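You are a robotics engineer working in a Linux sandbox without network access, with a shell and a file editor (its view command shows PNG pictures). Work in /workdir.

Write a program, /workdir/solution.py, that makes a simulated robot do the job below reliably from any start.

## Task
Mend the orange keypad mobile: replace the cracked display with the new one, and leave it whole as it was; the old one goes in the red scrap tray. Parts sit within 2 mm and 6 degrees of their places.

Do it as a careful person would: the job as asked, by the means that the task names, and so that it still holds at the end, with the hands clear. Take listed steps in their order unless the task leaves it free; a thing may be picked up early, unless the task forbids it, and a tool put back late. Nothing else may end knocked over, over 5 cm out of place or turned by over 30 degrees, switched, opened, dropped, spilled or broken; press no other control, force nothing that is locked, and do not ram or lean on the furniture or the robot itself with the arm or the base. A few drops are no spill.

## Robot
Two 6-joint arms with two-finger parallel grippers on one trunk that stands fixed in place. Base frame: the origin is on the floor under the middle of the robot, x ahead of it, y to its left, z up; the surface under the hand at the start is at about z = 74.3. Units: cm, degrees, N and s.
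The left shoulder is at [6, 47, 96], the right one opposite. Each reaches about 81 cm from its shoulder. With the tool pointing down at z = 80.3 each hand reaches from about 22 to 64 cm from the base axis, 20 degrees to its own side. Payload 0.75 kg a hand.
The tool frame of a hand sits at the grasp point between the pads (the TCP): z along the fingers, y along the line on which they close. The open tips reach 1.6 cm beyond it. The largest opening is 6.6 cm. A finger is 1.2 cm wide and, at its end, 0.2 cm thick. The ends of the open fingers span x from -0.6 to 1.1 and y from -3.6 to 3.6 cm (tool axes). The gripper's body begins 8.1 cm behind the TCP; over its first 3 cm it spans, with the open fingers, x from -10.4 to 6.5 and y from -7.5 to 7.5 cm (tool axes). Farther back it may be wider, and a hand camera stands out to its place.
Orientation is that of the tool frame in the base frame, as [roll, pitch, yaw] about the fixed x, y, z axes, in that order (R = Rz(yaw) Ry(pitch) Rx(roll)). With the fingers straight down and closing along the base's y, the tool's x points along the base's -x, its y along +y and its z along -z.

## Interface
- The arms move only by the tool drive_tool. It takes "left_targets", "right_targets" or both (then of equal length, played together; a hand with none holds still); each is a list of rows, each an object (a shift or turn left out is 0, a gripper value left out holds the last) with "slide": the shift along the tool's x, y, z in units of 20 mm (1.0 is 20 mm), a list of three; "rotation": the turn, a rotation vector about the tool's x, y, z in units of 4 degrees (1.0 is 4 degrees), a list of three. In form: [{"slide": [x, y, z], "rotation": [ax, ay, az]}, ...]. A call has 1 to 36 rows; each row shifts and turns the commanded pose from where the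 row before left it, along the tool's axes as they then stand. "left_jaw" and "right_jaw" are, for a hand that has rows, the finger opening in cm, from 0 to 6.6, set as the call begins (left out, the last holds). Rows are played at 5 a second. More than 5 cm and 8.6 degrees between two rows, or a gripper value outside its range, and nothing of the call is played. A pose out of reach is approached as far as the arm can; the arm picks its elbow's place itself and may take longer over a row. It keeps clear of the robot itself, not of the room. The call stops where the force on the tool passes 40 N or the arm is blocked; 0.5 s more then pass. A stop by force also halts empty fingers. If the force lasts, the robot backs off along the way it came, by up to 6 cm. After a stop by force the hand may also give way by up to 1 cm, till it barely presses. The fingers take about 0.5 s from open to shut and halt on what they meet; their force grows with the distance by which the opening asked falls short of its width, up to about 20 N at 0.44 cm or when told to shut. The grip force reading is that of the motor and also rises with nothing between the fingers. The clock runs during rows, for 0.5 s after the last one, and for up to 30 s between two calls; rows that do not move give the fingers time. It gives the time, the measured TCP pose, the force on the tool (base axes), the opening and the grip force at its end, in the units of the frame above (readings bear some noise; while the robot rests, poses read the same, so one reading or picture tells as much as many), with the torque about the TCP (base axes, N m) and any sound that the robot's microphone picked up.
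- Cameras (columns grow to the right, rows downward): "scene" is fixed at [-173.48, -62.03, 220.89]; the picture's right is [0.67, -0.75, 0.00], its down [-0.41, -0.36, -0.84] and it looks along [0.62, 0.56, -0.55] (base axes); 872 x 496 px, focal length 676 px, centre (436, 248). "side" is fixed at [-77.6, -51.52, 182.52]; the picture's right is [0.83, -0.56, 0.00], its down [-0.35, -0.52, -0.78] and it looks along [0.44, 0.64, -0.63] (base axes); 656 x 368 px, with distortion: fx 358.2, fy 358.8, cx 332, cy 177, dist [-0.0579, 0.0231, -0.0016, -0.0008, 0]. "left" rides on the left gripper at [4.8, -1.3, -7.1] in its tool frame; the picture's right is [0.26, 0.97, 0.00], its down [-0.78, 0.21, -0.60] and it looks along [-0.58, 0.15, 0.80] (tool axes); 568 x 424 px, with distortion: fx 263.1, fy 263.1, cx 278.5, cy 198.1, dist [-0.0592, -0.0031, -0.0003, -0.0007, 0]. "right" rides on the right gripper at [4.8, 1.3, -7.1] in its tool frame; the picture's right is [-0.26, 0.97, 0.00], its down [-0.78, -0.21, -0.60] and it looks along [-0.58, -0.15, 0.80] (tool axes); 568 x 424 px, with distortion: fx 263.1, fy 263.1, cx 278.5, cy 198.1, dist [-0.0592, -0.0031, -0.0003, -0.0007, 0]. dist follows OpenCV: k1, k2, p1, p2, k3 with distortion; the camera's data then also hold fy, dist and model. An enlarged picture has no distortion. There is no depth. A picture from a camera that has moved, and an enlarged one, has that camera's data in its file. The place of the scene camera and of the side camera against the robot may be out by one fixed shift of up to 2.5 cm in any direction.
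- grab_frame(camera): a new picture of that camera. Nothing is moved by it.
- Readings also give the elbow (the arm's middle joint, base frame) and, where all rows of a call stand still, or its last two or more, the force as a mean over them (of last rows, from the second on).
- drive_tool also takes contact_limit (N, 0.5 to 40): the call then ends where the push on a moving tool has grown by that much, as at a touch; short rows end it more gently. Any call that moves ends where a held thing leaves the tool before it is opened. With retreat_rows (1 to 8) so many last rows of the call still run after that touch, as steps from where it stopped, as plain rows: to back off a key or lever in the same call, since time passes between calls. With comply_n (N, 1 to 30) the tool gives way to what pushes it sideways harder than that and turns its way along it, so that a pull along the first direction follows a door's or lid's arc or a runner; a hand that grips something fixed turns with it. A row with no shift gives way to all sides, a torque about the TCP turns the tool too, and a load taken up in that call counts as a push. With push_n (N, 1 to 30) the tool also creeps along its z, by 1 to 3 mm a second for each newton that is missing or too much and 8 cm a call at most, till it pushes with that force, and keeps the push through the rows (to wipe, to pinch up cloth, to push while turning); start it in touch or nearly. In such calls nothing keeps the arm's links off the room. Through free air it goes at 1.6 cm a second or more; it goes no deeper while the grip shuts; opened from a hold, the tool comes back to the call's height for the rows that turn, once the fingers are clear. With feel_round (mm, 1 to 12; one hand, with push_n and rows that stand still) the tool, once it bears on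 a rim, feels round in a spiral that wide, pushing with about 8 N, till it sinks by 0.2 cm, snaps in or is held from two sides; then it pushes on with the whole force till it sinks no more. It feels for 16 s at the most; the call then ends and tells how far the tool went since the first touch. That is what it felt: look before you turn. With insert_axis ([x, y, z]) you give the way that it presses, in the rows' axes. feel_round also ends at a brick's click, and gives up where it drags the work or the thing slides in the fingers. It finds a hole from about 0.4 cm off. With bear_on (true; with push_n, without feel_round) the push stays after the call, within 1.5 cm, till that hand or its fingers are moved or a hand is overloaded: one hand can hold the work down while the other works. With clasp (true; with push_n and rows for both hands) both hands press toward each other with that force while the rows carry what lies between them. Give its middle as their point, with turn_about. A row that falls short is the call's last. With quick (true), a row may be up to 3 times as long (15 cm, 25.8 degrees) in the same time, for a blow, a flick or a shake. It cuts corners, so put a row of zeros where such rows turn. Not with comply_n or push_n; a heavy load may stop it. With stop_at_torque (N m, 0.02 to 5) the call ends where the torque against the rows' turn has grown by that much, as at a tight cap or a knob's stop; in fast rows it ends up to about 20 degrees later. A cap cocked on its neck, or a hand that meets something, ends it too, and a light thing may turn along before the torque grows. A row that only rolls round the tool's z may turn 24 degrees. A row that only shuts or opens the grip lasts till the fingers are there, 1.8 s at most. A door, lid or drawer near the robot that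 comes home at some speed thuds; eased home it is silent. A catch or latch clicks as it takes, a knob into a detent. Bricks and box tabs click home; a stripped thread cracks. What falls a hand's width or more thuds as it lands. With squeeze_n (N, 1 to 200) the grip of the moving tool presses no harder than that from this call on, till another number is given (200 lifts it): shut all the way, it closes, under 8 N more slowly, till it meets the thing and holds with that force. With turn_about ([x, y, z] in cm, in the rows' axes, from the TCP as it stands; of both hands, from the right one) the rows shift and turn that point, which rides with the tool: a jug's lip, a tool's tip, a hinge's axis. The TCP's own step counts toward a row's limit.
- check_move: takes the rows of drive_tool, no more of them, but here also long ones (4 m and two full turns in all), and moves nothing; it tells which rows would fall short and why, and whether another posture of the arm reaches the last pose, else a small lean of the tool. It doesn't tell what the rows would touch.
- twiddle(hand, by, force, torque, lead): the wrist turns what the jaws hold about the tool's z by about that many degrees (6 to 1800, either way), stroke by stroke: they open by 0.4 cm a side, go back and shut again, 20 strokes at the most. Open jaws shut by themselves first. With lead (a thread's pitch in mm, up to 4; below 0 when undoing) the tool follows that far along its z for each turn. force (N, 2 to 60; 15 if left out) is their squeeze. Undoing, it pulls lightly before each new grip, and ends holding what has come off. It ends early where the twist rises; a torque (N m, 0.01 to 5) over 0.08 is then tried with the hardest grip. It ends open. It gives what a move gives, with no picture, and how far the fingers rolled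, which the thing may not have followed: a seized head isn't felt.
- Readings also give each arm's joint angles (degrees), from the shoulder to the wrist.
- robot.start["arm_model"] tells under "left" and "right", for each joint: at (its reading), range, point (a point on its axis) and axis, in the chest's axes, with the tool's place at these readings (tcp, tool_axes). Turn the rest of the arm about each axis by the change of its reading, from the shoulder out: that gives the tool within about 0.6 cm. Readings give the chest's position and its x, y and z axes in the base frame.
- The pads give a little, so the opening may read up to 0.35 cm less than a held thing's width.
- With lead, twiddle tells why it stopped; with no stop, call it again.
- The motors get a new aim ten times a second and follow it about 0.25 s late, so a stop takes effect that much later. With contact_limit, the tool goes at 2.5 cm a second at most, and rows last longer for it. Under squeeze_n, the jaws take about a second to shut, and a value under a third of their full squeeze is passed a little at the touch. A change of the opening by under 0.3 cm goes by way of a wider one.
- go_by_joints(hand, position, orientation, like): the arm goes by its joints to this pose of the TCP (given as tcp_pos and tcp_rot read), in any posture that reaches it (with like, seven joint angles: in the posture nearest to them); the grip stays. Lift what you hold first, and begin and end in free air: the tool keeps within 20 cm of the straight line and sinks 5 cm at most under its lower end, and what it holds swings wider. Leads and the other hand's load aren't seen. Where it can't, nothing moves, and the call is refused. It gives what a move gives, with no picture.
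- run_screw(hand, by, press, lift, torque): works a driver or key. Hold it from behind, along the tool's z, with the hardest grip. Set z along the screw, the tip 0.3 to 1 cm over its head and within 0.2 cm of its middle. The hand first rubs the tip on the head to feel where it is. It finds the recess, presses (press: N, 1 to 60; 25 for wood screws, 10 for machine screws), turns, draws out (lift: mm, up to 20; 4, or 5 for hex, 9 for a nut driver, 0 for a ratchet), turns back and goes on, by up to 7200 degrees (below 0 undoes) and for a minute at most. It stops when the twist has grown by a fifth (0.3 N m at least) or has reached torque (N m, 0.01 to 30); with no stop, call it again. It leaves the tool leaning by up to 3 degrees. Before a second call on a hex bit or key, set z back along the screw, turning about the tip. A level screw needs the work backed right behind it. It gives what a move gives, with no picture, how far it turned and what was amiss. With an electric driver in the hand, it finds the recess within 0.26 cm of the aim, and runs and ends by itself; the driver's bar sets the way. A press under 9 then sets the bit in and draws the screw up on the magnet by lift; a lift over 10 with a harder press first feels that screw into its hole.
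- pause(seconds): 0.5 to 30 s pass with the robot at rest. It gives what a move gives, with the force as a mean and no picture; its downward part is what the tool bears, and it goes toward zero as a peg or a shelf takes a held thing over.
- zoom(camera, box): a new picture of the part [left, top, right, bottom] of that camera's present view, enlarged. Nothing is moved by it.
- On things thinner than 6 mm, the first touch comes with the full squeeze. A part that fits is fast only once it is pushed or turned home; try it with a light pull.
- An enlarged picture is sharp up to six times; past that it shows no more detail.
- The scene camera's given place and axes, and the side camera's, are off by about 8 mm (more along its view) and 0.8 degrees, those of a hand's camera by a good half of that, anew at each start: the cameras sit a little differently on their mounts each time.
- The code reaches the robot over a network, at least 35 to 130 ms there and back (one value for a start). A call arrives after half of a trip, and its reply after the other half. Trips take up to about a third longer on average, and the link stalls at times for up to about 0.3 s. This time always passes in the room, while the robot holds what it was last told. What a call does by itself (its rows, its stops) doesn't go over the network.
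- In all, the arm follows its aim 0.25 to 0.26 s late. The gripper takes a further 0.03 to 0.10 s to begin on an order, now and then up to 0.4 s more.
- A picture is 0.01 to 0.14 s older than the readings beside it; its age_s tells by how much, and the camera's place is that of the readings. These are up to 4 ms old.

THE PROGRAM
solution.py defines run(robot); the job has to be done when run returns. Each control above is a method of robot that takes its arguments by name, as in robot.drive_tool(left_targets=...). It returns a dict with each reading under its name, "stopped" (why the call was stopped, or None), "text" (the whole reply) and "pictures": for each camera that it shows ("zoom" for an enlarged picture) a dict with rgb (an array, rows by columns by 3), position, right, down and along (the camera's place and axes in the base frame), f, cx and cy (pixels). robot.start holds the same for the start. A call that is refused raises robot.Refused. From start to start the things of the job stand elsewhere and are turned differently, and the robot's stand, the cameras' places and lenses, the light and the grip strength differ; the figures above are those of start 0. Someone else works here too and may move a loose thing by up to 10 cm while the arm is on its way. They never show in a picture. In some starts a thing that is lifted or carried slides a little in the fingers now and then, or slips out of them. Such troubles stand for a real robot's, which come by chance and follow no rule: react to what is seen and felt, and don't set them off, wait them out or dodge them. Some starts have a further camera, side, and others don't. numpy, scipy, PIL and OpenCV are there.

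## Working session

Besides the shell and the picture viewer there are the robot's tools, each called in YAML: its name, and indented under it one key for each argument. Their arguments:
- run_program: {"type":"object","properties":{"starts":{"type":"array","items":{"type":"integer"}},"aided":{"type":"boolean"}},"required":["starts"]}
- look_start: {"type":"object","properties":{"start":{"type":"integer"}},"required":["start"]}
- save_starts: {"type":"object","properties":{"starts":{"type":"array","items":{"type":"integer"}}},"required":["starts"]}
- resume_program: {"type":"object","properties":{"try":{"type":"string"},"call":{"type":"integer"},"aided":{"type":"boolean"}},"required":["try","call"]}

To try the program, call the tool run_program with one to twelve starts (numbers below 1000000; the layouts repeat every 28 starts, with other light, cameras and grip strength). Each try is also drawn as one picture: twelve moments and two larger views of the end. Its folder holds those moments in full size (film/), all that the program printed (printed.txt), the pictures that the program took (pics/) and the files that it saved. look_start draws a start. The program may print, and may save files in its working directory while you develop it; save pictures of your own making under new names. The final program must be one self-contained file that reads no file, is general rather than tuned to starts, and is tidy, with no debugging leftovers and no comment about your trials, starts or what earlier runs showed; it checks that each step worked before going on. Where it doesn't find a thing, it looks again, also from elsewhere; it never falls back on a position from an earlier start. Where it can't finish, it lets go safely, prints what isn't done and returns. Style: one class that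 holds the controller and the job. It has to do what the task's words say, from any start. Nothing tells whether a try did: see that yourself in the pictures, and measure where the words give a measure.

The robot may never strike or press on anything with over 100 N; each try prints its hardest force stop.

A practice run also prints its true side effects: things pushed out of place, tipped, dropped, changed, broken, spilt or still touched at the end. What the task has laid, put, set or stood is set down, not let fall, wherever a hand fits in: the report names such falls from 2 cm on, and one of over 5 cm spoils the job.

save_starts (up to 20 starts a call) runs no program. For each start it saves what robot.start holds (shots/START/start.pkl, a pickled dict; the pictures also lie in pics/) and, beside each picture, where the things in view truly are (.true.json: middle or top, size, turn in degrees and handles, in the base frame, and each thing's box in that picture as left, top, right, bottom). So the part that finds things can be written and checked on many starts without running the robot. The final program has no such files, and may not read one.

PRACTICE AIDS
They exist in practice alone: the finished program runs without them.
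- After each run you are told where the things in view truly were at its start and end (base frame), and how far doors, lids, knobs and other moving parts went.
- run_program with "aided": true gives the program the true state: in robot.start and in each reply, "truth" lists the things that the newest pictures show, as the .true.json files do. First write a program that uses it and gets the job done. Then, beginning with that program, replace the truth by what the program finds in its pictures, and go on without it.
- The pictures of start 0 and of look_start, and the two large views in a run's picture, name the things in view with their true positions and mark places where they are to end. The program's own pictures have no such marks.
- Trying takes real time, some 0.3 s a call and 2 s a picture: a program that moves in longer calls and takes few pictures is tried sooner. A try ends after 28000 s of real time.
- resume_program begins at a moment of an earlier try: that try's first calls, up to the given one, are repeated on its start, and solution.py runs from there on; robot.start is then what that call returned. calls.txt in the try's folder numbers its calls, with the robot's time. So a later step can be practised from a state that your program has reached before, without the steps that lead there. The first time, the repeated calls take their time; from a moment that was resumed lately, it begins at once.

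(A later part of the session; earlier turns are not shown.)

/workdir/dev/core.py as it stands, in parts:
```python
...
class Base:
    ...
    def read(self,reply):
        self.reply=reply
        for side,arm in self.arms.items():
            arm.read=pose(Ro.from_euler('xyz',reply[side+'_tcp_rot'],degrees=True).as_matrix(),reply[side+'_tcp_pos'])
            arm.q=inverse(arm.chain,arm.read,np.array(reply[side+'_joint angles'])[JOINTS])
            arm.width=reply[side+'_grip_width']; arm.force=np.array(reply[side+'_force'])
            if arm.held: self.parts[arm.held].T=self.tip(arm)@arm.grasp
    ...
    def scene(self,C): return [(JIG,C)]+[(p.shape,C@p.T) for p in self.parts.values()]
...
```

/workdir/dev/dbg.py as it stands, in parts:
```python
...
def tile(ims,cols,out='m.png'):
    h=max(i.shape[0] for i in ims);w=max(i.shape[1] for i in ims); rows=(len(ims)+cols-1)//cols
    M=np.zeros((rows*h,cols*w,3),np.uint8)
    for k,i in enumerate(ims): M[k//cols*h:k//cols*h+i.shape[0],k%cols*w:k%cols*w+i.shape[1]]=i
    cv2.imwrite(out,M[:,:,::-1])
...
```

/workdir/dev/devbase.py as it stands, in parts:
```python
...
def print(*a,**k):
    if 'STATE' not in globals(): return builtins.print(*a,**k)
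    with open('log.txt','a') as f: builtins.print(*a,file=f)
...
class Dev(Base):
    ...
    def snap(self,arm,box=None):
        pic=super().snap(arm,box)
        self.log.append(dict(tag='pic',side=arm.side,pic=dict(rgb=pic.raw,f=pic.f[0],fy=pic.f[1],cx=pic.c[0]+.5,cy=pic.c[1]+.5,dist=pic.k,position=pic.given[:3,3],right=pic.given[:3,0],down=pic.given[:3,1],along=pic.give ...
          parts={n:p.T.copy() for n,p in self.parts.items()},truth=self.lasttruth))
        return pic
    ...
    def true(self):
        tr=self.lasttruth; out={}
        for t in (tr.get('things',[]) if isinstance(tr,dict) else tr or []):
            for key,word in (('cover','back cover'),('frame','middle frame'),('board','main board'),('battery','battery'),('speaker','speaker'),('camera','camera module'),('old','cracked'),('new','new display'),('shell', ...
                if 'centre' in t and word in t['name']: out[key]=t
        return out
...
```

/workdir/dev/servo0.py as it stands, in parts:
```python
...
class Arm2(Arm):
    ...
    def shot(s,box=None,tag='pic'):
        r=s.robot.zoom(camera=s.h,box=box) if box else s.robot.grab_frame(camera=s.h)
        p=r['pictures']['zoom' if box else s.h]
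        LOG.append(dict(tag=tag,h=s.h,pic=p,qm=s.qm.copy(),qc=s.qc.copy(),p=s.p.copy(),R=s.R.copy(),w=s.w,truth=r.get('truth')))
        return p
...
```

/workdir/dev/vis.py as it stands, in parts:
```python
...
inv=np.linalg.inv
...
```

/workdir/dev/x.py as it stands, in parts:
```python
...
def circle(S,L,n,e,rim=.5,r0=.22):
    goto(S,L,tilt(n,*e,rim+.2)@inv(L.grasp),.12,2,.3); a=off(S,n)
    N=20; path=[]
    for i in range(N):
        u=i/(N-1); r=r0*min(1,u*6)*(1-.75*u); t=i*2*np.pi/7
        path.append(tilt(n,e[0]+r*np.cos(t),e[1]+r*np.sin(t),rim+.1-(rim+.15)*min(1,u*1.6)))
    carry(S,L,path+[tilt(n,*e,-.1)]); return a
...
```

```bash
mkdir -p /workdir/src && cd /workdir/src && cat > 1_base.py <<'E'
"""Mends the keypad mobile: takes it apart, swaps the cracked display for the new one and closes it again.

Lengths are in cm, angles in degrees, poses are 4x4 matrices. The work is done in the jig's frame: its origin is the
middle of the jig's top, x points to the phone's camera end and z up. A part's origin is the middle of its foot.
"""
from types import SimpleNamespace as Record

import cv2
import numpy as np
from numpy.linalg import inv, norm
from scipy.spatial.transform import Rotation


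# ---------------------------------------------------------------- poses

def pose(rotation=None, position=(0, 0, 0)):
    T = np.eye(4)
    T[:3, 3] = position
    if rotation is not None:
        T[:3, :3] = rotation
    return T


def rotation_by(vector):
    return cv2.Rodrigues(np.radians(np.asarray(vector, float)))[0]


def shift(x=0.0, y=0.0, z=0.0):
    return pose(None, (x, y, z))


def turn(x=0.0, y=0.0, z=0.0):
    return pose(rotation_by((x, y, z)))


def apply(T, points):
    return np.asarray(points, float) @ np.swapaxes(T[..., :3, :3], -1, -2) + (T[..., None, :3, 3] if T.ndim > 2
                                                                              else T[:3, 3])


def twist(x):
    return pose(rotation_by(x[3:]), x[:3])


def untwist(T):
    return np.r_[T[:3, 3], np.degrees(Rotation.from_matrix(T[:3, :3]).as_rotvec())]


def gap(A, B):
    """Shift and turn from pose A to pose B, in the frame that both are given in."""
    return untwist(pose(B[:3, :3] @ A[:3, :3].T, B[:3, 3] - A[:3, 3]))


def between(A, B, share):
    step = gap(A, B) * share
    return pose(rotation_by(step[3:]) @ A[:3, :3], A[:3, 3] + step[:3])


def heading(T):
    return np.degrees(np.arctan2(T[1, 0], T[0, 0]))


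def slope(T):
    return np.degrees(np.arccos(np.clip(T[2, 2], -1, 1)))


def levelled(T, z):
    return shift(T[0, 3], T[1, 3], z) @ turn(z=heading(T))


def unit(v):
    return v / np.maximum(norm(v, axis=-1, keepdims=True), 1e-9)


# ---------------------------------------------------------------- what the things look like

# Each colour with the share by which its brightness varies.
COLOURS = {
    'mat': ((80, 130, 168), .25), 'wall': ((80, 115, 145), .4), 'metal': ((170, 165, 163), .35),
    'red': ((170, 38, 38), .3), 'orange': ((250, 125, 52), .15), 'stripe': ((205, 90, 38), .03),
    'black': ((42, 40, 42), .3), 'dark': ((80, 81, 82), .25), 'shade': ((58, 58, 60), .45),
    'grey': ((145, 145, 148), .12), 'yellow': ((250, 195, 50), .2), 'lens': ((80, 72, 62), .3),
    'white': ((215, 216, 210), .12), 'key': ((146, 149, 140), .05), 'sheet': ((145, 141, 130), .12),
    'green': ((50, 150, 75), .2), 'navy': ((45, 70, 108), .25), 'flex': ((215, 132, 50), .2),
    'gold': ((225, 210, 110), .2), 'cell': ((43, 97, 66), .2), 'pad': ((160, 125, 50), .3),
}
COLOUR_INDEX = {name: i for i, name in enumerate(COLOURS)}
RGB = np.array([rgb for rgb, _ in COLOURS.values()], np.float32)
SPREAD = np.array([spread for _, spread in COLOURS.values()], np.float32)


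def contrast_tables():
    """For each pair of colours: the channel weights that best tell them apart, and how well they do."""
    weights, quality = np.zeros((len(RGB), len(RGB), 3), np.float32), np.zeros((len(RGB), len(RGB)))
    for i, a in enumerate(RGB):
        for j, b in enumerate(RGB):
            if i != j:
                noise = 14 ** 2 * np.eye(3) + SPREAD[i] ** 2 * np.outer(a, a) + SPREAD[j] ** 2 * np.outer(b, b)
                w = np.linalg.solve(noise, a - b)
                quality[i, j] = np.sqrt(w @ (a - b))
                weights[i, j] = w / quality[i, j] ** 2
    return weights, quality


CONTRAST, CONTRAST_QUALITY = contrast_tables()


def block(colour, x, y, z, corner=0.05, bevel=0.0, edges='t', side=None):
    """A box. Its top (t) and bottom (b) outlines, short of its rounded corners, are looked for in pictures."""
    return Record(colour=colour, side=side or colour, lo=np.array([x[0], y[0], z[0]], float),
                  hi=np.array([x[1], y[1], z[1]], float), round=False, corner=corner, bevel=bevel, edges=edges)


def patch(colour, x, y, z, edges='t'):
    return block(colour, x, y, (z - 0.01, z + 0.003), 0.02, edges=edges)


def disc(colour, x, y, z, rx, ry=None, edges='t'):
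    solid = patch(colour, (x - rx, x + rx), (y - (ry or rx), y + (ry or rx)), z, edges)
    solid.round = True
    return solid


def pair(near, far):
    return [(near, far), (-far, -near)]


def outline(solid, up, step):
    """Points along the top or bottom outline of a solid, each with its direction."""
    middle, half = (solid.lo + solid.hi) / 2, (solid.hi - solid.lo) / 2
    middle[2] += up * (half[2] - solid.bevel)
    if solid.round:
        count = max(4, int(1.5 * np.pi * (half[0] + half[1]) / step))
        for a in np.linspace(0, 2 * np.pi, count, endpoint=False):
            yield middle + half * (np.cos(a), np.sin(a), 0), half * (-np.sin(a), np.cos(a), 0)
        return
    for axis in (0, 1):
        length = max(half[axis] - solid.corner - 0.04, 0)
        count = max(1, round(2 * length / step))
        along, across = np.eye(3)[axis], np.eye(3)[1 - axis]
        for t in ((np.arange(count) + 0.5) / count * 2 - 1) * length:
            for sign in (1, -1):
                yield middle + along * t + across * sign * (half[1 - axis] - solid.bevel), np.cross([0, 0, sign], across)


def shape(solids, step=0.2):
    edges = [(point, direction, up, solid.bevel, i) for i, solid in enumerate(solids)
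             for up in (1 if face == 't' else -1 for face in solid.edges)
             for point, direction in outline(solid, up, step)]
    points, directions, ups, bevels, owners = map(np.array, zip(*edges))
    directions = unit(directions)
    lo, hi = np.array([s.lo for s in solids]), np.array([s.hi for s in solids])
    return Record(lo=lo, hi=hi, round=np.array([s.round for s in solids]), low=lo.min(0), high=hi.max(0),
                  colour=np.array([[COLOUR_INDEX[s.colour], COLOUR_INDEX[s.side]] for s in solids]),
                  points=points, directions=directions, bevels=bevels, owners=owners,
                  outward=np.cross(directions, [0, 0, 1.0]) + ups[:, None] * [0, 0, 1.0])


def box_corners(lo, hi):
    return np.array([(x, y, z) for x in (lo[0], hi[0]) for y in (lo[1], hi[1]) for z in (lo[2], hi[2])])


def display(face, marks):
    return shape([block('white', (-2.6, 2.6), (-2.1, 2.1), (0.15, 0.54), side='shade'),
                  patch(face, (-2.49, 2.49), (-1.99, 1.99), 0.55, '' if face == 'white' else 't'),
                  patch('flex', (-2.6, -0.8), (-1, 1), 0.56), patch('dark', (-1.28, -0.93), (-0.78, 0.78), 0.6)] + marks)


MAT = -2.0
JIG = shape(
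    [block('mat', (-60, 60), (-60, 60), (MAT - 1, MAT), edges=''),
     block('wall', (-8.79, 8.79), (-3.79, 3.79), (MAT, -0.06), edges=''),
     block('metal', (-8.8, 8.8), (-3.8, 3.8), (-0.06, 0), 0.5), disc('yellow', -4, -3.3, 0.04, 0.39)]
    + [block('red', x, (-2.2, 2.2), (0, 0.7), 0.1, 0.08) for x in pair(6.63, 7.59)]
    + [block('red', x, y, (0, 0.45), 0.1, 0.08) for x in pair(5.2, 6.2) for y in pair(2.7, 3.2)]
    # The phone's front shell and keypad, which stay in the jig.
    + [block('dark', (-6.6, 6.6), (-2.7, 2.7), (0.12, 0.3), 0.45, 0.08, 'b'),
       block('dark', (-6.6, -2.5), (-2.7, 2.7), (0.3, 0.9), 0.45),
       block('dark', (-2.5, 0.57), (-2.25, 2.25), (0.3, 0.9), edges=''),
       block('dark', (5.83, 6.6), (-2.7, 2.7), (0.3, 0.9), 0.45), patch('white', (-5.73, 0.3), (-2.12, 2.12), 0.9)]
    + [block('dark', (5, 6.1), y, (0.3, 0.9)) for y in pair(2.13, 2.7)]
    + [disc('key', -5.18 + 0.958 * i, y, 0.905, 0.3, 0.42) for i in range(6) for y in (-1.26, 0, 1.26)])
BOARD = shape(
    [block('navy', (-6.2, 6.2), (-2.35, 2.35), (0, 0.1)), block('metal', (0.33, 2.11), (-1.54, 1.54), (0.1, 0.42))]
    + [patch('pad', (-0.7, -0.28), (y - 0.14, y + 0.14), 0.14) for y in (-0.2, -0.7, -1.2)])
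FRAME = shape(
    [block('grey', (-6.15, 6.15), y, (0.67, 1.13), 0) for y in pair(2.1, 2.7)]
    + [block('grey', x, (-2.25, 2.25), (0.67, 1.15), 0) for x in pair(5.9, 6.6)]
    + [block('grey', x, (-2.1, 2.1), (0.67, 1.15), side='shade')
       for x in ((-5.95, -5.53), (-0.15, 0.23), (2.21, 2.6), (4.17, 4.57), (5.83, 5.95))]
    + [block('grey', x, y, (0.67, 1.15), side='shade')
       for x, half in (((-5.55, -0.1), 2.03), ((0.18, 2.25), 1.64), ((2.56, 4.2), 1.53), ((4.53, 5.87), 0.63))
       for y in pair(half, 2.12)]
    + [block('grey', x, (-2.7, 2.7), (0.57, 1.14), edges='') for x in pair(5.9, 6.45)]
    + [block('grey', (-2.45, 4.95), y, (0, 0.67), edges='b') for y in pair(2.4, 2.7)]
    + [block('grey', x, (-2.4, 2.4), (1.15, 1.42), edges='') for x in pair(6.0, 6.3)])
BATTERY = shape([block('cell', (-2.69, 2.67), (-2, 2), (0.3, 1.0), 0.1, 0.05),
                 patch('white', (1.65, 2.53), (-1.92, 1.92), 1.08)], 0.13)
SPEAKER = shape([block('dark', (-0.77, 0.77), (-1.52, 1.52), (0.3, 0.97), bevel=0.03),
                 disc('white', 0.01, 0, 1.07, 0.55, 1.17), disc('dark', 0.01, 0, 1.1, 0.35, 0.885)], 0.15)
CAMERA = shape([block('gold', (-0.61, 0.61), (-0.605, 0.605), (0.3, 0.97), side='shade'),
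                disc('lens', 0, 0, 1.04, 0.42)], 0.08)
COVER = shape(
    [block('orange', (-6.6, 6.6), (-2.7, 2.7), (0.05, 0.9), 0.45, 0.08, 'tb'), disc('lens', 5.2, 0, 0.92, 0.55)]
    + [patch('stripe', (-5.29 + 0.54 * k, -5.07 + 0.54 * k), (-1.66, 1.66), 0.91) for k in range(10)]
    + [disc('lens', x, y, 0.9, 0.1, edges='') for x in (2.93, 3.35, 3.77) for y in np.arange(-2.5, 3) * 0.51])
TRAY_FLOOR = 0.4
TRAY = shape([block('red', (-5.4, 5.4), (-4.4, 4.4), (0, TRAY_FLOOR), edges='')]
             + [block('red', x, (-4.7, 4.7), (0, 2.4), 1.0) for x in pair(5.2, 5.75)]
             + [block('red', (-5.7, 5.7), y, (0, 2.4), 1.0) for y in pair(4.2, 4.75)], 0.3)


def kind(title, form, seat=(0, 0, 0), rim=0.0, low=0.0, width=0.0, along=(0,), others=(), symmetry=360, clicks=0):
    """A thing of the job.

    rim: how far over its seat it rests when it misses it. low: the lowest that a fingertip goes over its foot.
    width, along: the grip across it and the places along it where the fingers have room in the phone.
    others: grips (x, y, turn, width) for outside the phone. clicks: how many catches hold once it is home.
    """
    grips = [(x, 0, 0, width, True) for x in along] + [(*grip, False) for grip in others]
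    return Record(title=title, shape=form, seat=shift(*seat), rim=rim, low=low, grips=grips, symmetry=symmetry,
                  clicks=clicks)


OFF_CENTRE = [(x, 0, 0, 5.4) for x in (-1.5, 1.5, -3, 3, -4.5, 4.5)]
DISPLAY = dict(seat=(3.2, 0, 0.3), rim=0.6, low=0.04, width=4.2, along=(0, -0.6, 0.5, -1.2),
               others=[(1.2, 0, 0, 4.2)] + [(0, y, 90, 5.2) for y in (0, -1.2, 1.2)])
KINDS = {
    'cover': kind('back cover', COVER, (0, 0, 1.5), 0.25, 0.27, 5.4, others=OFF_CENTRE, clicks=2),
    'battery': kind('battery', BATTERY, (-2.82, 0, 1), 0.5, 0.56, 4.0, (0, -0.8, 0.8), [(0, 0, 90, 5.36)]),
    'speaker': kind('speaker', SPEAKER, (3.38, 0, 1), 0.5, 0.54, 3.0, others=[(0, 0, 90, 1.54)], symmetry=180),
    'camera': kind('camera module', CAMERA, (5.2, 0, 1), 0.5, 0.54, 1.2, (-0.08,), [(0, 0, 90, 1.2)], symmetry=90),
    'frame': kind('middle frame', FRAME, (0, 0, 0.33), 0.7, 0.47, 5.4, others=OFF_CENTRE, clicks=1),
    'board': kind('main board', BOARD, (0, 0, 0.9), 0.4, 0.15, 3.08, (1.2,), [(1.22, 0, 90, 1.78)]),
    'old': kind('cracked display', display('sheet', []), **DISPLAY),
    'new': kind('new display', display('white', [disc('green', 1.2, 0, 0.56, 0.72)]), **DISPLAY),
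    'tray': kind('scrap tray', TRAY, symmetry=180),
}
STACK = ['cover', 'battery', 'speaker', 'camera', 'frame', 'board']


# ---------------------------------------------------------------- pictures

def lens_of(shot):
    axes = np.array([shot['right'], shot['down'], shot['along']]).T
    return Record(f=np.array([shot['f'], shot.get('fy', shot['f'])]), c=np.array([shot['cx'], shot['cy']]) - 0.5,
                  k=np.array(shot.get('dist', [0] * 5), float), size=np.array(shot['rgb'].shape[1::-1]),
                  given=pose(Rotation.from_matrix(axes).as_matrix(), shot['position']))


def bluish(rgb):
    return (rgb[..., 2] > 1.3 * rgb[..., 0]) & (rgb[..., 1] > 1.12 * rgb[..., 0]) & (rgb[..., 2] > 45)


def picture(shot, gain=(1, 1, 1)):
    """A picture, balanced so that the mat has its known colour; by the given gain where little mat shows."""
    pic = lens_of(shot)
    rgb = shot['rgb'].astype(np.float32)
    coarse = rgb[::3, ::3]
    mat = coarse[bluish(coarse)]
    pic.gain = RGB[COLOUR_INDEX['mat']] / np.median(mat, axis=0) if len(mat) > 300 else np.float32(gain)
    pic.rgb = rgb * pic.gain
    pic.hidden = np.zeros(rgb.shape[:2], np.uint8)
    return pic


def project(lens, X):
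    z = np.maximum(X[..., 2], 1e-3)
    x, y, k = X[..., 0] / z, X[..., 1] / z, lens.k
    r2 = np.minimum(x * x + y * y, 3.0)
    radial = 1 + r2 * (k[0] + r2 * k[1])
    return np.stack([x * radial + 2 * k[2] * x * y + k[3] * (r2 + 2 * x * x),
                     y * radial + 2 * k[3] * x * y + k[2] * (r2 + 2 * y * y)], -1) * lens.f + lens.c


def rays(lens, uv):
    d = np.concatenate([(uv - lens.c) / lens.f, np.ones(uv.shape[:-1] + (1,))], -1)
    for _ in range(6 if lens.k.any() else 0):
        d[..., :2] += (uv - project(lens, d)) / lens.f
    return d


def sample(image, uv):
    uv = uv.astype(np.float32)
    return cv2.remap(image, uv[..., 0], uv[..., 1], cv2.INTER_LINEAR, borderMode=cv2.BORDER_REPLICATE)


def in_view(pic, uv):
    at = np.clip(uv, 0, pic.size - 1).round().astype(int)
    return (uv > 4).all(-1) & (uv < pic.size - 5).all(-1) & (pic.hidden[at[..., 1], at[..., 0]] == 0)


def likeness(rgb, colour):
    """From 0 to 1: how well pixels match a colour (one index, or one for each pixel)."""
    mean = RGB[colour]
    length = norm(mean, axis=-1)
    scale = (rgb * mean).sum(-1) / length ** 2
    hue_error = norm(rgb - scale[..., None] * mean, axis=-1) / (7 + 0.05 * norm(rgb, axis=-1))
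    brightness_error = (scale - 1) / (SPREAD[colour] * 0.6 + 0.08 + 12 / length)
    return (1 / (1 + ((hue_error ** 2 + brightness_error ** 2) / 3) ** 2)).astype(np.float32)


def cast(scene, directions):
    """First hits of camera rays on a scene of (shape, pose in the camera's frame): depth, colour, member, solid."""
    depth = np.full(len(directions), 1e6)
    colour, member, solid = (np.full(len(directions), -1) for _ in range(3))
    for k, (form, T) in enumerate(scene):
        origin = (-T[:3, 3] @ T[:3, :3]).astype(np.float32)
        v = (directions @ T[:3, :3]).astype(np.float32)
        v[np.abs(v) < 1e-7] = 1e-7
        a, b = (form.low - origin) / v, (form.high - origin) / v
        index = np.flatnonzero(np.minimum(a, b).max(1) <= np.maximum(a, b).min(1))
        v = v[index]
        enter = np.full((len(index), len(form.lo)), -1e9, np.float32)
        leave = -enter
        for axis in range(3):
            a, b = ((bound[:, axis] - origin[axis]).astype(np.float32) / v[:, axis, None] for bound in (form.lo, form.hi))
            near = np.minimum(a, b)
            enter, leave = np.maximum(enter, near), np.minimum(leave, np.maximum(a, b))
        hit, on_side, r = (enter <= leave) & (enter > 0), (enter > near).astype(int), form.round
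        offset = 2 * (origin[:2] + enter[:, r, None] * v[:, None, :2]) - (form.lo + form.hi)[r, :2]
        hit[:, r] &= ((offset / (form.hi - form.lo)[r, :2]) ** 2).sum(-1) <= 1
        enter = np.where(hit, enter - 1e-5 * np.arange(len(form.lo)), 1e6)
        first = enter.argmin(1)
        t = enter[np.arange(len(first)), first]
        nearer = t < depth[index] - 1e-4
        index, first = index[nearer], first[nearer]
        depth[index], member[index], solid[index] = t[nearer], k, first
        colour[index] = form.colour[first, on_side[nearer, first]]
    return depth, colour, member, solid


def moved(scene, moving, motion):
    return [(form, motion @ T if k in moving else T) for k, (form, T) in enumerate(scene)]


def visible_edges(pic, scene, moving):
    """The outline points of the scene's moving members that part two colours in this view."""
    X, direction, owner = [], [], []
    for k in moving:
        form, T = scene[k]
        points, along = apply(T, form.points), form.directions @ T[:3, :3].T
        side = unit(np.cross(along, points))
        side *= np.sign((side * (form.outward @ T[:3, :3].T)).sum(1))[:, None]
        X.append(points + side * form.bevels[:, None])
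        direction.append(along)
        owner.append(np.c_[np.full(len(points), k), form.owners])
    X, direction, owner = np.vstack(X), np.vstack(direction), np.vstack(owner)
    uv = project(pic, X)
    ok = in_view(pic, uv) & (X[:, 2] > 2) & ((X[:, :2] ** 2).sum(1) < 2.4 * X[:, 2] ** 2)
    X, direction, owner, uv = X[ok], direction[ok], owner[ok], uv[ok]
    tangent = unit(project(pic, X + 0.01 * direction) - uv)
    normal = np.c_[-tangent[:, 1], tangent[:, 0]]
    flanks = (uv[:, None] + normal[:, None] * [[-1.6], [1.6]]).reshape(-1, 2)
    depth, colour, member, solid = (a.reshape(-1, 2) for a in cast(scene, rays(pic, flanks)))
    own = (member == owner[:, :1]) & (solid == owner[:, 1:]) & (np.abs(depth - X[:, 2:]) < 0.5)
    ok = own.any(1) & ~(~own & (depth < X[:, 2:] - 0.25)).any(1) & (colour.min(1) >= 0)
    ok &= CONTRAST_QUALITY[colour[:, 1], colour[:, 0]] > 1.3
    return Record(X=X[ok], direction=direction[ok], uv=uv[ok], normal=normal[ok], tangent=tangent[ok],
                  weights=CONTRAST[colour[ok, 1], colour[ok, 0]])


def edge_offsets(pic, edges, reach):
    """For each expected edge point: how many pixels off the edge lies, whether it was found, and its contrast."""
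    steps = np.arange(-reach - 2, reach + 2.01, 0.5)
    uv = edges.uv[:, None] + edges.normal[:, None] * steps[:, None]
    profile = sum(sample(pic.rgb, uv + edges.tangent[:, None] * s) for s in (-1, 0, 1)) / 3
    profile = (profile * edges.weights[:, None]).sum(2)
    rise = (profile[:, 8:] - profile[:, :-8]) * 0.3 + (profile[:, 6:-2] - profile[:, 2:-6]) * 0.7
    steps, inner = steps[5:-5], rise[:, 1:-1]
    peak = (inner >= rise[:, :-2]) & (inner > rise[:, 2:]) & (inner > 0.16)
    score = np.where(peak, np.minimum(inner, 0.9) * np.exp(-0.7 * (steps / reach) ** 2), 0)
    best, i = score.argmax(1), np.arange(len(score))
    a, b, c = rise[i, best], rise[i, best + 1], rise[i, best + 2]
    return steps[best] + 0.25 * (a - c) / np.minimum(a - 2 * b + c, -1e-6), score[i, best] > 0, b


def edge_jacobian(pic, edges, T):
    """Pixels along each edge's normal for 1 cm or 1 degree of the frame T."""
    lever = edges.X - T[:3, 3]
    motions = [T[:3, i] for i in range(3)] + [np.cross(T[:3, i], lever) * np.pi / 180 for i in range(3)]
    return np.stack([((project(pic, edges.X + 1e-3 * m) - edges.uv) * edges.normal).sum(1) * 1e3 for m in motions], 1)


def refine(pic, scene, moving, start, sigma, reaches=(6, 4, 2)):
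    """Fits the frame with which the scene's moving members go to the picture's edges, from start and within sigma."""
    prior = np.diag(1 / np.asarray(sigma, float) ** 2)
    fit = Record(T=start, share=0.0, count=0, covariance=inv(prior))
    for reach in reaches:
        edges = visible_edges(pic, moved(scene, moving, fit.T @ inv(start)), moving)
        if len(edges.X) < 8:
            return Record(T=start, share=0.0, count=0, covariance=inv(prior))
        offsets, found, strength = edge_offsets(pic, edges, reach)
        J, so_far, x = edge_jacobian(pic, edges, fit.T), untwist(inv(start) @ fit.T), np.zeros(6)
        for scale in (reach, reach / 2, max(reach / 4, 0.6), max(reach / 5, 0.6)):
            w = found * np.minimum(strength, 0.7) / (1 + ((offsets - J @ x) / scale) ** 2) ** 2
            information = J.T @ (J * w[:, None]) + prior
            x = np.linalg.solve(information, J.T @ (w * offsets) - prior @ so_far)
        good = found & (np.abs(offsets - J @ x) < 1.0)
        fit = Record(T=fit.T @ twist(x), share=good.mean(), count=int(good.sum()), covariance=inv(information))
    return fit


def search(pic, scene, moving, start, span, turns=(0,)):
    """The shift (up to span along the frame's x and y) and turn about its z with the most contrast on the edges."""
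    edges = visible_edges(pic, scene, moving)
    if len(edges.X) < 8:
        return start
    some = np.linspace(0, len(edges.X) - 1, min(len(edges.X), 260)).astype(int)
    points, directions = apply(inv(start), edges.X[some]), edges.direction[some] @ start[:3, :3]
    scale = pic.f[0] / np.median(edges.X[:, 2])
    blur = float(np.clip(span * scale / 9, 1.2, 5.0))
    image, step = cv2.GaussianBlur(pic.rgb, (0, 0), blur * 0.6), blur * 1.2 / scale
    steps = np.arange(-np.ceil(span / step), np.ceil(span / step) + 1) * step
    shifts = np.stack(np.meshgrid(steps, steps, [0.0]), -1).reshape(-1, 3)
    best = (-np.inf, start)
    for angle in turns:
        R = rotation_by((0, 0, angle))
        turned = points @ R.T
        uv = project(pic, apply(start, turned[None] + shifts[:, None]))
        tangent = unit(project(pic, apply(start, turned + 0.01 * directions @ R.T)) - project(pic, apply(start, turned)))
        normal = np.c_[-tangent[:, 1], tangent[:, 0]] * blur
        rise = ((sample(image, uv + normal) - sample(image, uv - normal)) * edges.weights[some]).sum(2)
        score = np.clip(rise, -0.1, 0.5).mean(1)
        if score.max() > best[0]:
            best = (score.max(), start @ pose(R, shifts[score.argmax()]))
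    return best[1]


def agreement(pic, scene, k):
    """How much better the picture's colours fit the scene with member k than without it, from -1 to 1."""
    form, T = scene[k]
    box = project(pic, apply(T, box_corners(form.low, form.high)))
    lo, hi = np.clip(box.min(0), 0, pic.size), np.clip(box.max(0), 0, pic.size)
    uv = np.stack(np.meshgrid(*(np.linspace(a, b, 44) for a, b in zip(lo, hi))), -1).reshape(-1, 2)
    uv = uv[in_view(pic, uv)]
    directions = rays(pic, uv)
    depth, colour, _, _ = cast([scene[k]], directions)
    depth_behind, behind, _, _ = cast(scene[:k] + scene[k + 1:], directions)
    shows = (colour >= 0) & (depth < depth_behind + 0.3)
    if shows.sum() < 30:
        return 0.0
    rgb = sample(pic.rgb, uv[shows][None])[0]
    return float((likeness(rgb, colour[shows]) - likeness(rgb, behind[shows])).mean())


# ---------------------------------------------------------------- maps of the bench, seen from above

CELL = 0.25
MAP_ORIGIN = np.array([-36.0, -32.0])
MAP = np.stack(np.meshgrid(np.arange(-36, 36, CELL), np.arange(-32, 28, CELL), [0.0]), -1)[:, :, 0]


def cells(points):
    """Map rows and columns of points."""
    at = np.clip(((points[..., :2] - MAP_ORIGIN) / CELL).round().astype(int), 0, np.array(MAP.shape[1::-1]) - 1)
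    return at[..., 1], at[..., 0]


def grown(image, margin):
    size = 2 * round(margin / CELL) + 1
    return cv2.dilate(image, cv2.getStructuringElement(cv2.MORPH_ELLIPSE, (size, size)))


def height_map(members):
    heights = np.full(MAP.shape[:2], MAT, np.float32)
    solids = [apply(T, box_corners(lo, hi)) for form, T in members for lo, hi in zip(form.lo, form.hi)
              if hi[2] - lo[2] > 0.05]
    for corners in sorted(solids, key=lambda c: c[:, 2].max()):
        polygon = cv2.convexHull(((corners[:, :2] - MAP_ORIGIN) / CELL * 16).round().astype(np.int32))
        cv2.fillConvexPoly(heights, polygon, float(corners[:, 2].max()), shift=4)
    return heights


def stamp(form, angle):
    """The colour of a shape from straight above, turned by angle, on map cells round its origin (-1: none)."""
    reach = np.ceil(norm(form.high[:2]) / CELL)
    steps = np.arange(-reach, reach + 1) * CELL
    grid = np.stack(np.meshgrid(steps, steps, [500.0]), -1).reshape(-1, 3)
    from_above = shift(z=500) @ turn(x=180) @ turn(z=angle)
    return cast([(form, from_above)], grid * [1, -1, 1] / 500)[1].reshape(len(steps), -1)


def sightings(pic, view, scene, thing, levels):
    """Likely poses of a thing that is not part of the scene, best first. levels: (height, map of allowed cells)."""
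    form = thing.shape
    uv = np.stack(np.meshgrid(*(np.arange(0.5, n, 2) for n in pic.size)), -1)
    rgb = sample(pic.rgb, uv)
    explained = likeness(rgb, cast(scene, rays(pic, uv).reshape(-1, 3))[1].reshape(uv.shape[:2]))
    stamps = {angle: stamp(form, angle) for angle in range(0, thing.symmetry, 10)}
    colours = [c for c in np.unique(stamps[0]) if c >= 0]
    gains = {c: (likeness(rgb, c) - explained) * in_view(pic, uv) for c in colours}
    found = []
    for z, allowed in levels:
        X = apply(view, MAP + (0, 0, z + form.high[2] * 0.8))
        at = project(pic, X)
        seen = in_view(pic, at) & (X[..., 2] > 0.6 * norm(X, axis=-1))
        tops = {c: sample(gains[c], (at - 0.5) / 2) * seen for c in colours}
        for angle, labels in stamps.items():
            score = sum(cv2.filter2D(tops[c], -1, np.float32(labels == c)) for c in colours) / (labels >= 0).sum()
            score *= allowed
            for _ in range(2):
                row, column = np.unravel_index(score.argmax(), score.shape)
                found.append((score[row, column], shift(*MAP[row, column, :2], z) @ turn(z=angle)))
                cv2.circle(score, (int(column), int(row)), len(labels) // 2, 0, -1)
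    best = []
    for score, T in sorted(found, key=lambda entry: -entry[0]):
        if score > 0.15 and all(norm(T[:2, 3] - other[:2, 3]) > 1.5 for other in best):
            best.append(T)
    return best[:3]


# ---------------------------------------------------------------- the arm and its hand

TIP = shift(z=1.6)
# Joints: waist, upper arm from the vertical, elbow bend, forearm roll, wrist pitch, tool roll.
FRICTION = np.array([0.2, 0.95, 0.5, 0.35, 0.35, 0.25])


def about(axis, angle):
    """Rotation matrices about the y (1) or z (2) axis, for any array of angles."""
    c, s = np.cos(np.radians(angle)), np.sin(np.radians(angle))
    i, j = (axis + 1) % 3, (axis + 2) % 3
    R = np.zeros(np.shape(angle) + (3, 3))
    R[..., axis, axis], R[..., i, i], R[..., j, j], R[..., j, i], R[..., i, j] = 1, c, c, s, -s
    return R


def forward(arm, q):
    upper = about(2, q[0]) @ about(1, q[1])
    lower = upper @ about(1, q[2])
    tool = lower @ about(2, q[3]) @ about(1, q[4]) @ about(2, q[5])
    return pose(tool, arm.shoulder + arm.links @ [upper[:, 2], lower[:, 2], tool[:, 2]])


def inverse(arm, T):
    """Joints for one tool pose or an array of them; the elbow comes out straight where it is out of reach."""
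    upper, lower, hand = arm.links
    x, y, z = np.moveaxis(T[..., :3, 3] - hand * T[..., :3, 2] - arm.shoulder, -1, 0)
    bend = np.arccos(np.clip((x * x + y * y + z * z - upper ** 2 - lower ** 2) / (2 * upper * lower), -1, 1))
    lean = np.arctan2(np.hypot(x, y), z) - np.arctan2(lower * np.sin(bend), upper + lower * np.cos(bend))
    waist = np.arctan2(y, x)
    W = np.swapaxes(about(2, np.degrees(waist)) @ about(1, np.degrees(lean + bend)), -1, -2) @ T[..., :3, :3]
    return np.degrees(np.stack([waist, lean, bend, np.arctan2(W[..., 1, 2], W[..., 0, 2]),
                                np.arccos(np.clip(W[..., 2, 2], -1, 1)), np.arctan2(W[..., 2, 1], -W[..., 2, 0])], -1))


def sag(q):
    """By how much the joints must be told to stand higher than wanted, for the arm's own weight."""
    upper, lower = np.sin(np.radians([q[1], q[1] + q[2]]))
    return np.array([0, -0.88 * upper - 0.47 * lower, -0.47 * lower, 0, -0.1, 0])


def hand_pose(direction, lean):
    """Fingers down, the camera on the side that direction names, and the tips swung toward that side by lean."""
    return turn(z=direction) @ turn(y=-lean) @ turn(x=180)


def finger_points(opening):
    return np.array([(x, side * (opening / 2 + y), -d) for d in (0, 0.6, 1.2, 2, 3, 4.5) for side in (1, -1)
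                     for x in np.linspace(-0.5 - 0.35 * d, 0.5 + 0.21 * d, 3) for y in (0.1 * d, 0.21 + 0.42 * d)])


HAND_BODY = np.array([(x, y, -9.7) for x in np.linspace(-10.4, 6.5, 7) for y in np.linspace(-7.5, 7.5, 7)])


def finger_edges(opening):
    """Points and directions along the outline of the fingers' ends, in the fingertips' frame."""
    points, directions = [], []
    for side in (1, -1):
        for a, b in (((0.49, 0, 0), (-0.49, 0, 0)), ((1.12, 1.47, -3), (0.49, 0.21, 0)),
                     ((-0.49, 0, 0), (-1.55, 0.3, -3))):
            a, b = ((np.array(p) + (0, opening / 2, 0)) * (1, side, 1) for p in (a, b))
            points += [a + (b - a) * u for u in np.linspace(0.1, 0.9, 13)]
            directions += [unit(b - a) * side] * 13
    return np.array(points), np.array(directions)


def finger_mask(pic, mount, opening):
    waist = [(1.4, 1.9, -4.2), (1.4, 0.3, -4.2), (-1.95, 0.4, -4.2), (-1.95, 1.9, -4.2)]
    end = [(0.49, 0, 0), (-0.49, 0, 0), (0.49, 0.21, 0), (-0.49, 0.21, 0)]
    root = [(2.6, 0.2, -5.3), (2.6, 3.2, -5.3), (2.6, 0.2, -8), (2.6, 3.2, -8), (-3.3, 0.4, -8), (-3.3, 3.2, -8)]
    mask = np.zeros(pic.size[::-1], np.uint8)
    for side in (1, -1):
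        for hull in (end + waist, waist + root):
            X = apply(inv(mount), (np.array(hull) + (0, opening / 2, 0)) * (1, side, 1))
            X[:, 2] = np.maximum(X[:, 2], 0.8)
            cv2.fillConvexPoly(mask, cv2.convexHull(np.clip(project(pic, X), -4000, 4000).round().astype(np.int32)), 1)
    return cv2.dilate(mask, np.ones((9, 9), np.uint8))


def fit_mount(mount, shots):
    """The camera's place against the fingertips, from (picture, opening) pairs, and the share of edges that fit."""
    mount = mount.copy()
    weights = CONTRAST[COLOUR_INDEX['mat'], COLOUR_INDEX['black']]
    for reach in (45, 25, 12, 6, 3, 3):
        rows, offsets, view = [], [], inv(mount)
        for pic, opening in shots:
            points, directions = finger_edges(opening)
            X = apply(view, points)
            uv = project(pic, X)
            tangent = unit(project(pic, X + 0.01 * directions @ view[:3, :3].T) - uv)
            edges = Record(X=X, uv=uv, tangent=tangent, normal=np.c_[-tangent[:, 1], tangent[:, 0]],
                           weights=np.tile(weights, (len(X), 1)))
            offset, found, _ = edge_offsets(pic, edges, reach)
            found &= ((uv > 3) & (uv < pic.size - 4)).all(1)
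            rows.append(edge_jacobian(pic, edges, view)[found, :3])
            offsets.append(offset[found])
        J, offsets, x = np.vstack(rows), np.concatenate(offsets), np.zeros(3)
        for scale in (reach, reach / 2, reach / 4, reach / 4):
            w = 1 / (1 + ((offsets - J @ x) / scale) ** 2) ** 2
            x = np.linalg.solve(J.T @ (J * w[:, None]) + np.eye(3), J.T @ (w * offsets))
        mount[:3, 3] -= x
    return mount, np.sum(np.abs(offsets - J @ x) < 1.2) / (len(shots) * len(X))
E
cd /workdir && cat > t.py <<'E'
exec(open('src/1_base.py').read())
import pickle,time,json
d=pickle.load(open('shots/5/start.pkl','rb'))
for side in ('left','right'):
    m=d['arm_model'][side]; p=np.array(m['point'])
    arm=Record(shoulder=p[1]+np.round(d['chest position'],1),links=norm([p[3]-p[1],p[5]-p[3],m['tcp']-p[5]],axis=1))
    T=pose(Rotation.from_euler('xyz',d[side+'_tcp_rot'],degrees=True).as_matrix(),d[side+'_tcp_pos'])
    q=inverse(arm,T); print(q.round(2),d[side+'_joint angles'],np.abs(forward(arm,q)-T).max(),np.array(m['axis']).round(2).tolist())
print(hand_pose(0,15).round(2)); print(hand_pose(180,15).round(2))
print(sag([0,72,35,0,0,0]))
s=stamp(BOARD,30); print(s.shape); print('\n'.join(''.join(' ' if c<0 else chr(97+c) for c in r) for r in s[::-3]))
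E
python3 t.py
```

```text
[-5.169e+01  2.674e+01  7.201e+01 -3.000e-02  8.217e+01 -5.149e+01] [51.7, 15.5, 0.0, 83.2, 0.1, 82.3, 51.4] 1.196959198423997e-16 [[0.0, 0.0, -1.0], [0.78, 0.62, 0.0], [0.0, 0.0, 0.0], [0.78, 0.62, 0.0], [-0.61, 0.78, 0.15], [0.78, 0.62, -0.0], [0.01, -0.01, 1.0]]
[53.62 35.83 48.38  0.   96.79 53.32] [53.6, 24.7, 0.0, 59.5, 0.0, 96.8, 53.3] 7.105427357601002e-15 [[0.0, 0.0, 1.0], [-0.81, 0.59, 0.0], [0.0, 0.0, 0.0], [-0.81, 0.59, 0.0], [0.59, 0.8, 0.1], [-0.81, 0.59, 0.0], [-0.01, -0.01, -1.0]]
[[ 0.97 -0.    0.26  0.  ]
 [ 0.   -1.   -0.    0.  ]
 [ 0.26  0.   -0.97  0.  ]
 [ 0.    0.    0.    1.  ]]
[[-0.97  0.   -0.26  0.  ]
 [ 0.    1.    0.    0.  ]
 [ 0.26  0.   -0.97  0.  ]
 [ 0.    0.    0.    1.  ]]
[ 0.         -1.28639297 -0.44946324  0.         -0.1         0.        ]
(55, 55)
                                                       
                                                       
                                                       
                                        qqqqqq         
                                   qqqqqqqqqqqq        
                             qqqqqqqqqqqqqqqqqqqq      
                        qqqqqqqcqqqqqqqqqqqqqqqqqqq    
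                   qqqqqqqccccccccqqqqqqqqqqqqqqqqqqq  
              qqqqqqqqqqqqqcccccccccqqqqqqqqqqqqqqq    
         qqqqqqqqqqqqqqqqqqqqccccccccqqqqqqqqq         
    qqqqqqqqqqqqqqqqqqqqqqquqqqccccqqqqqq              
  qqqqqqqqqqqqqqqqqqqqqqqqqqqqqqqqqq                   
    qqqqqqqqqqqqqqqqqqqqqqqqqqq                        
      qqqqqqqqqqqqqqqqqqqq                             
        qqqqqqqqqqqq                                   
         qqqqqq                                        
                                                       
                                                       
                                                       
```

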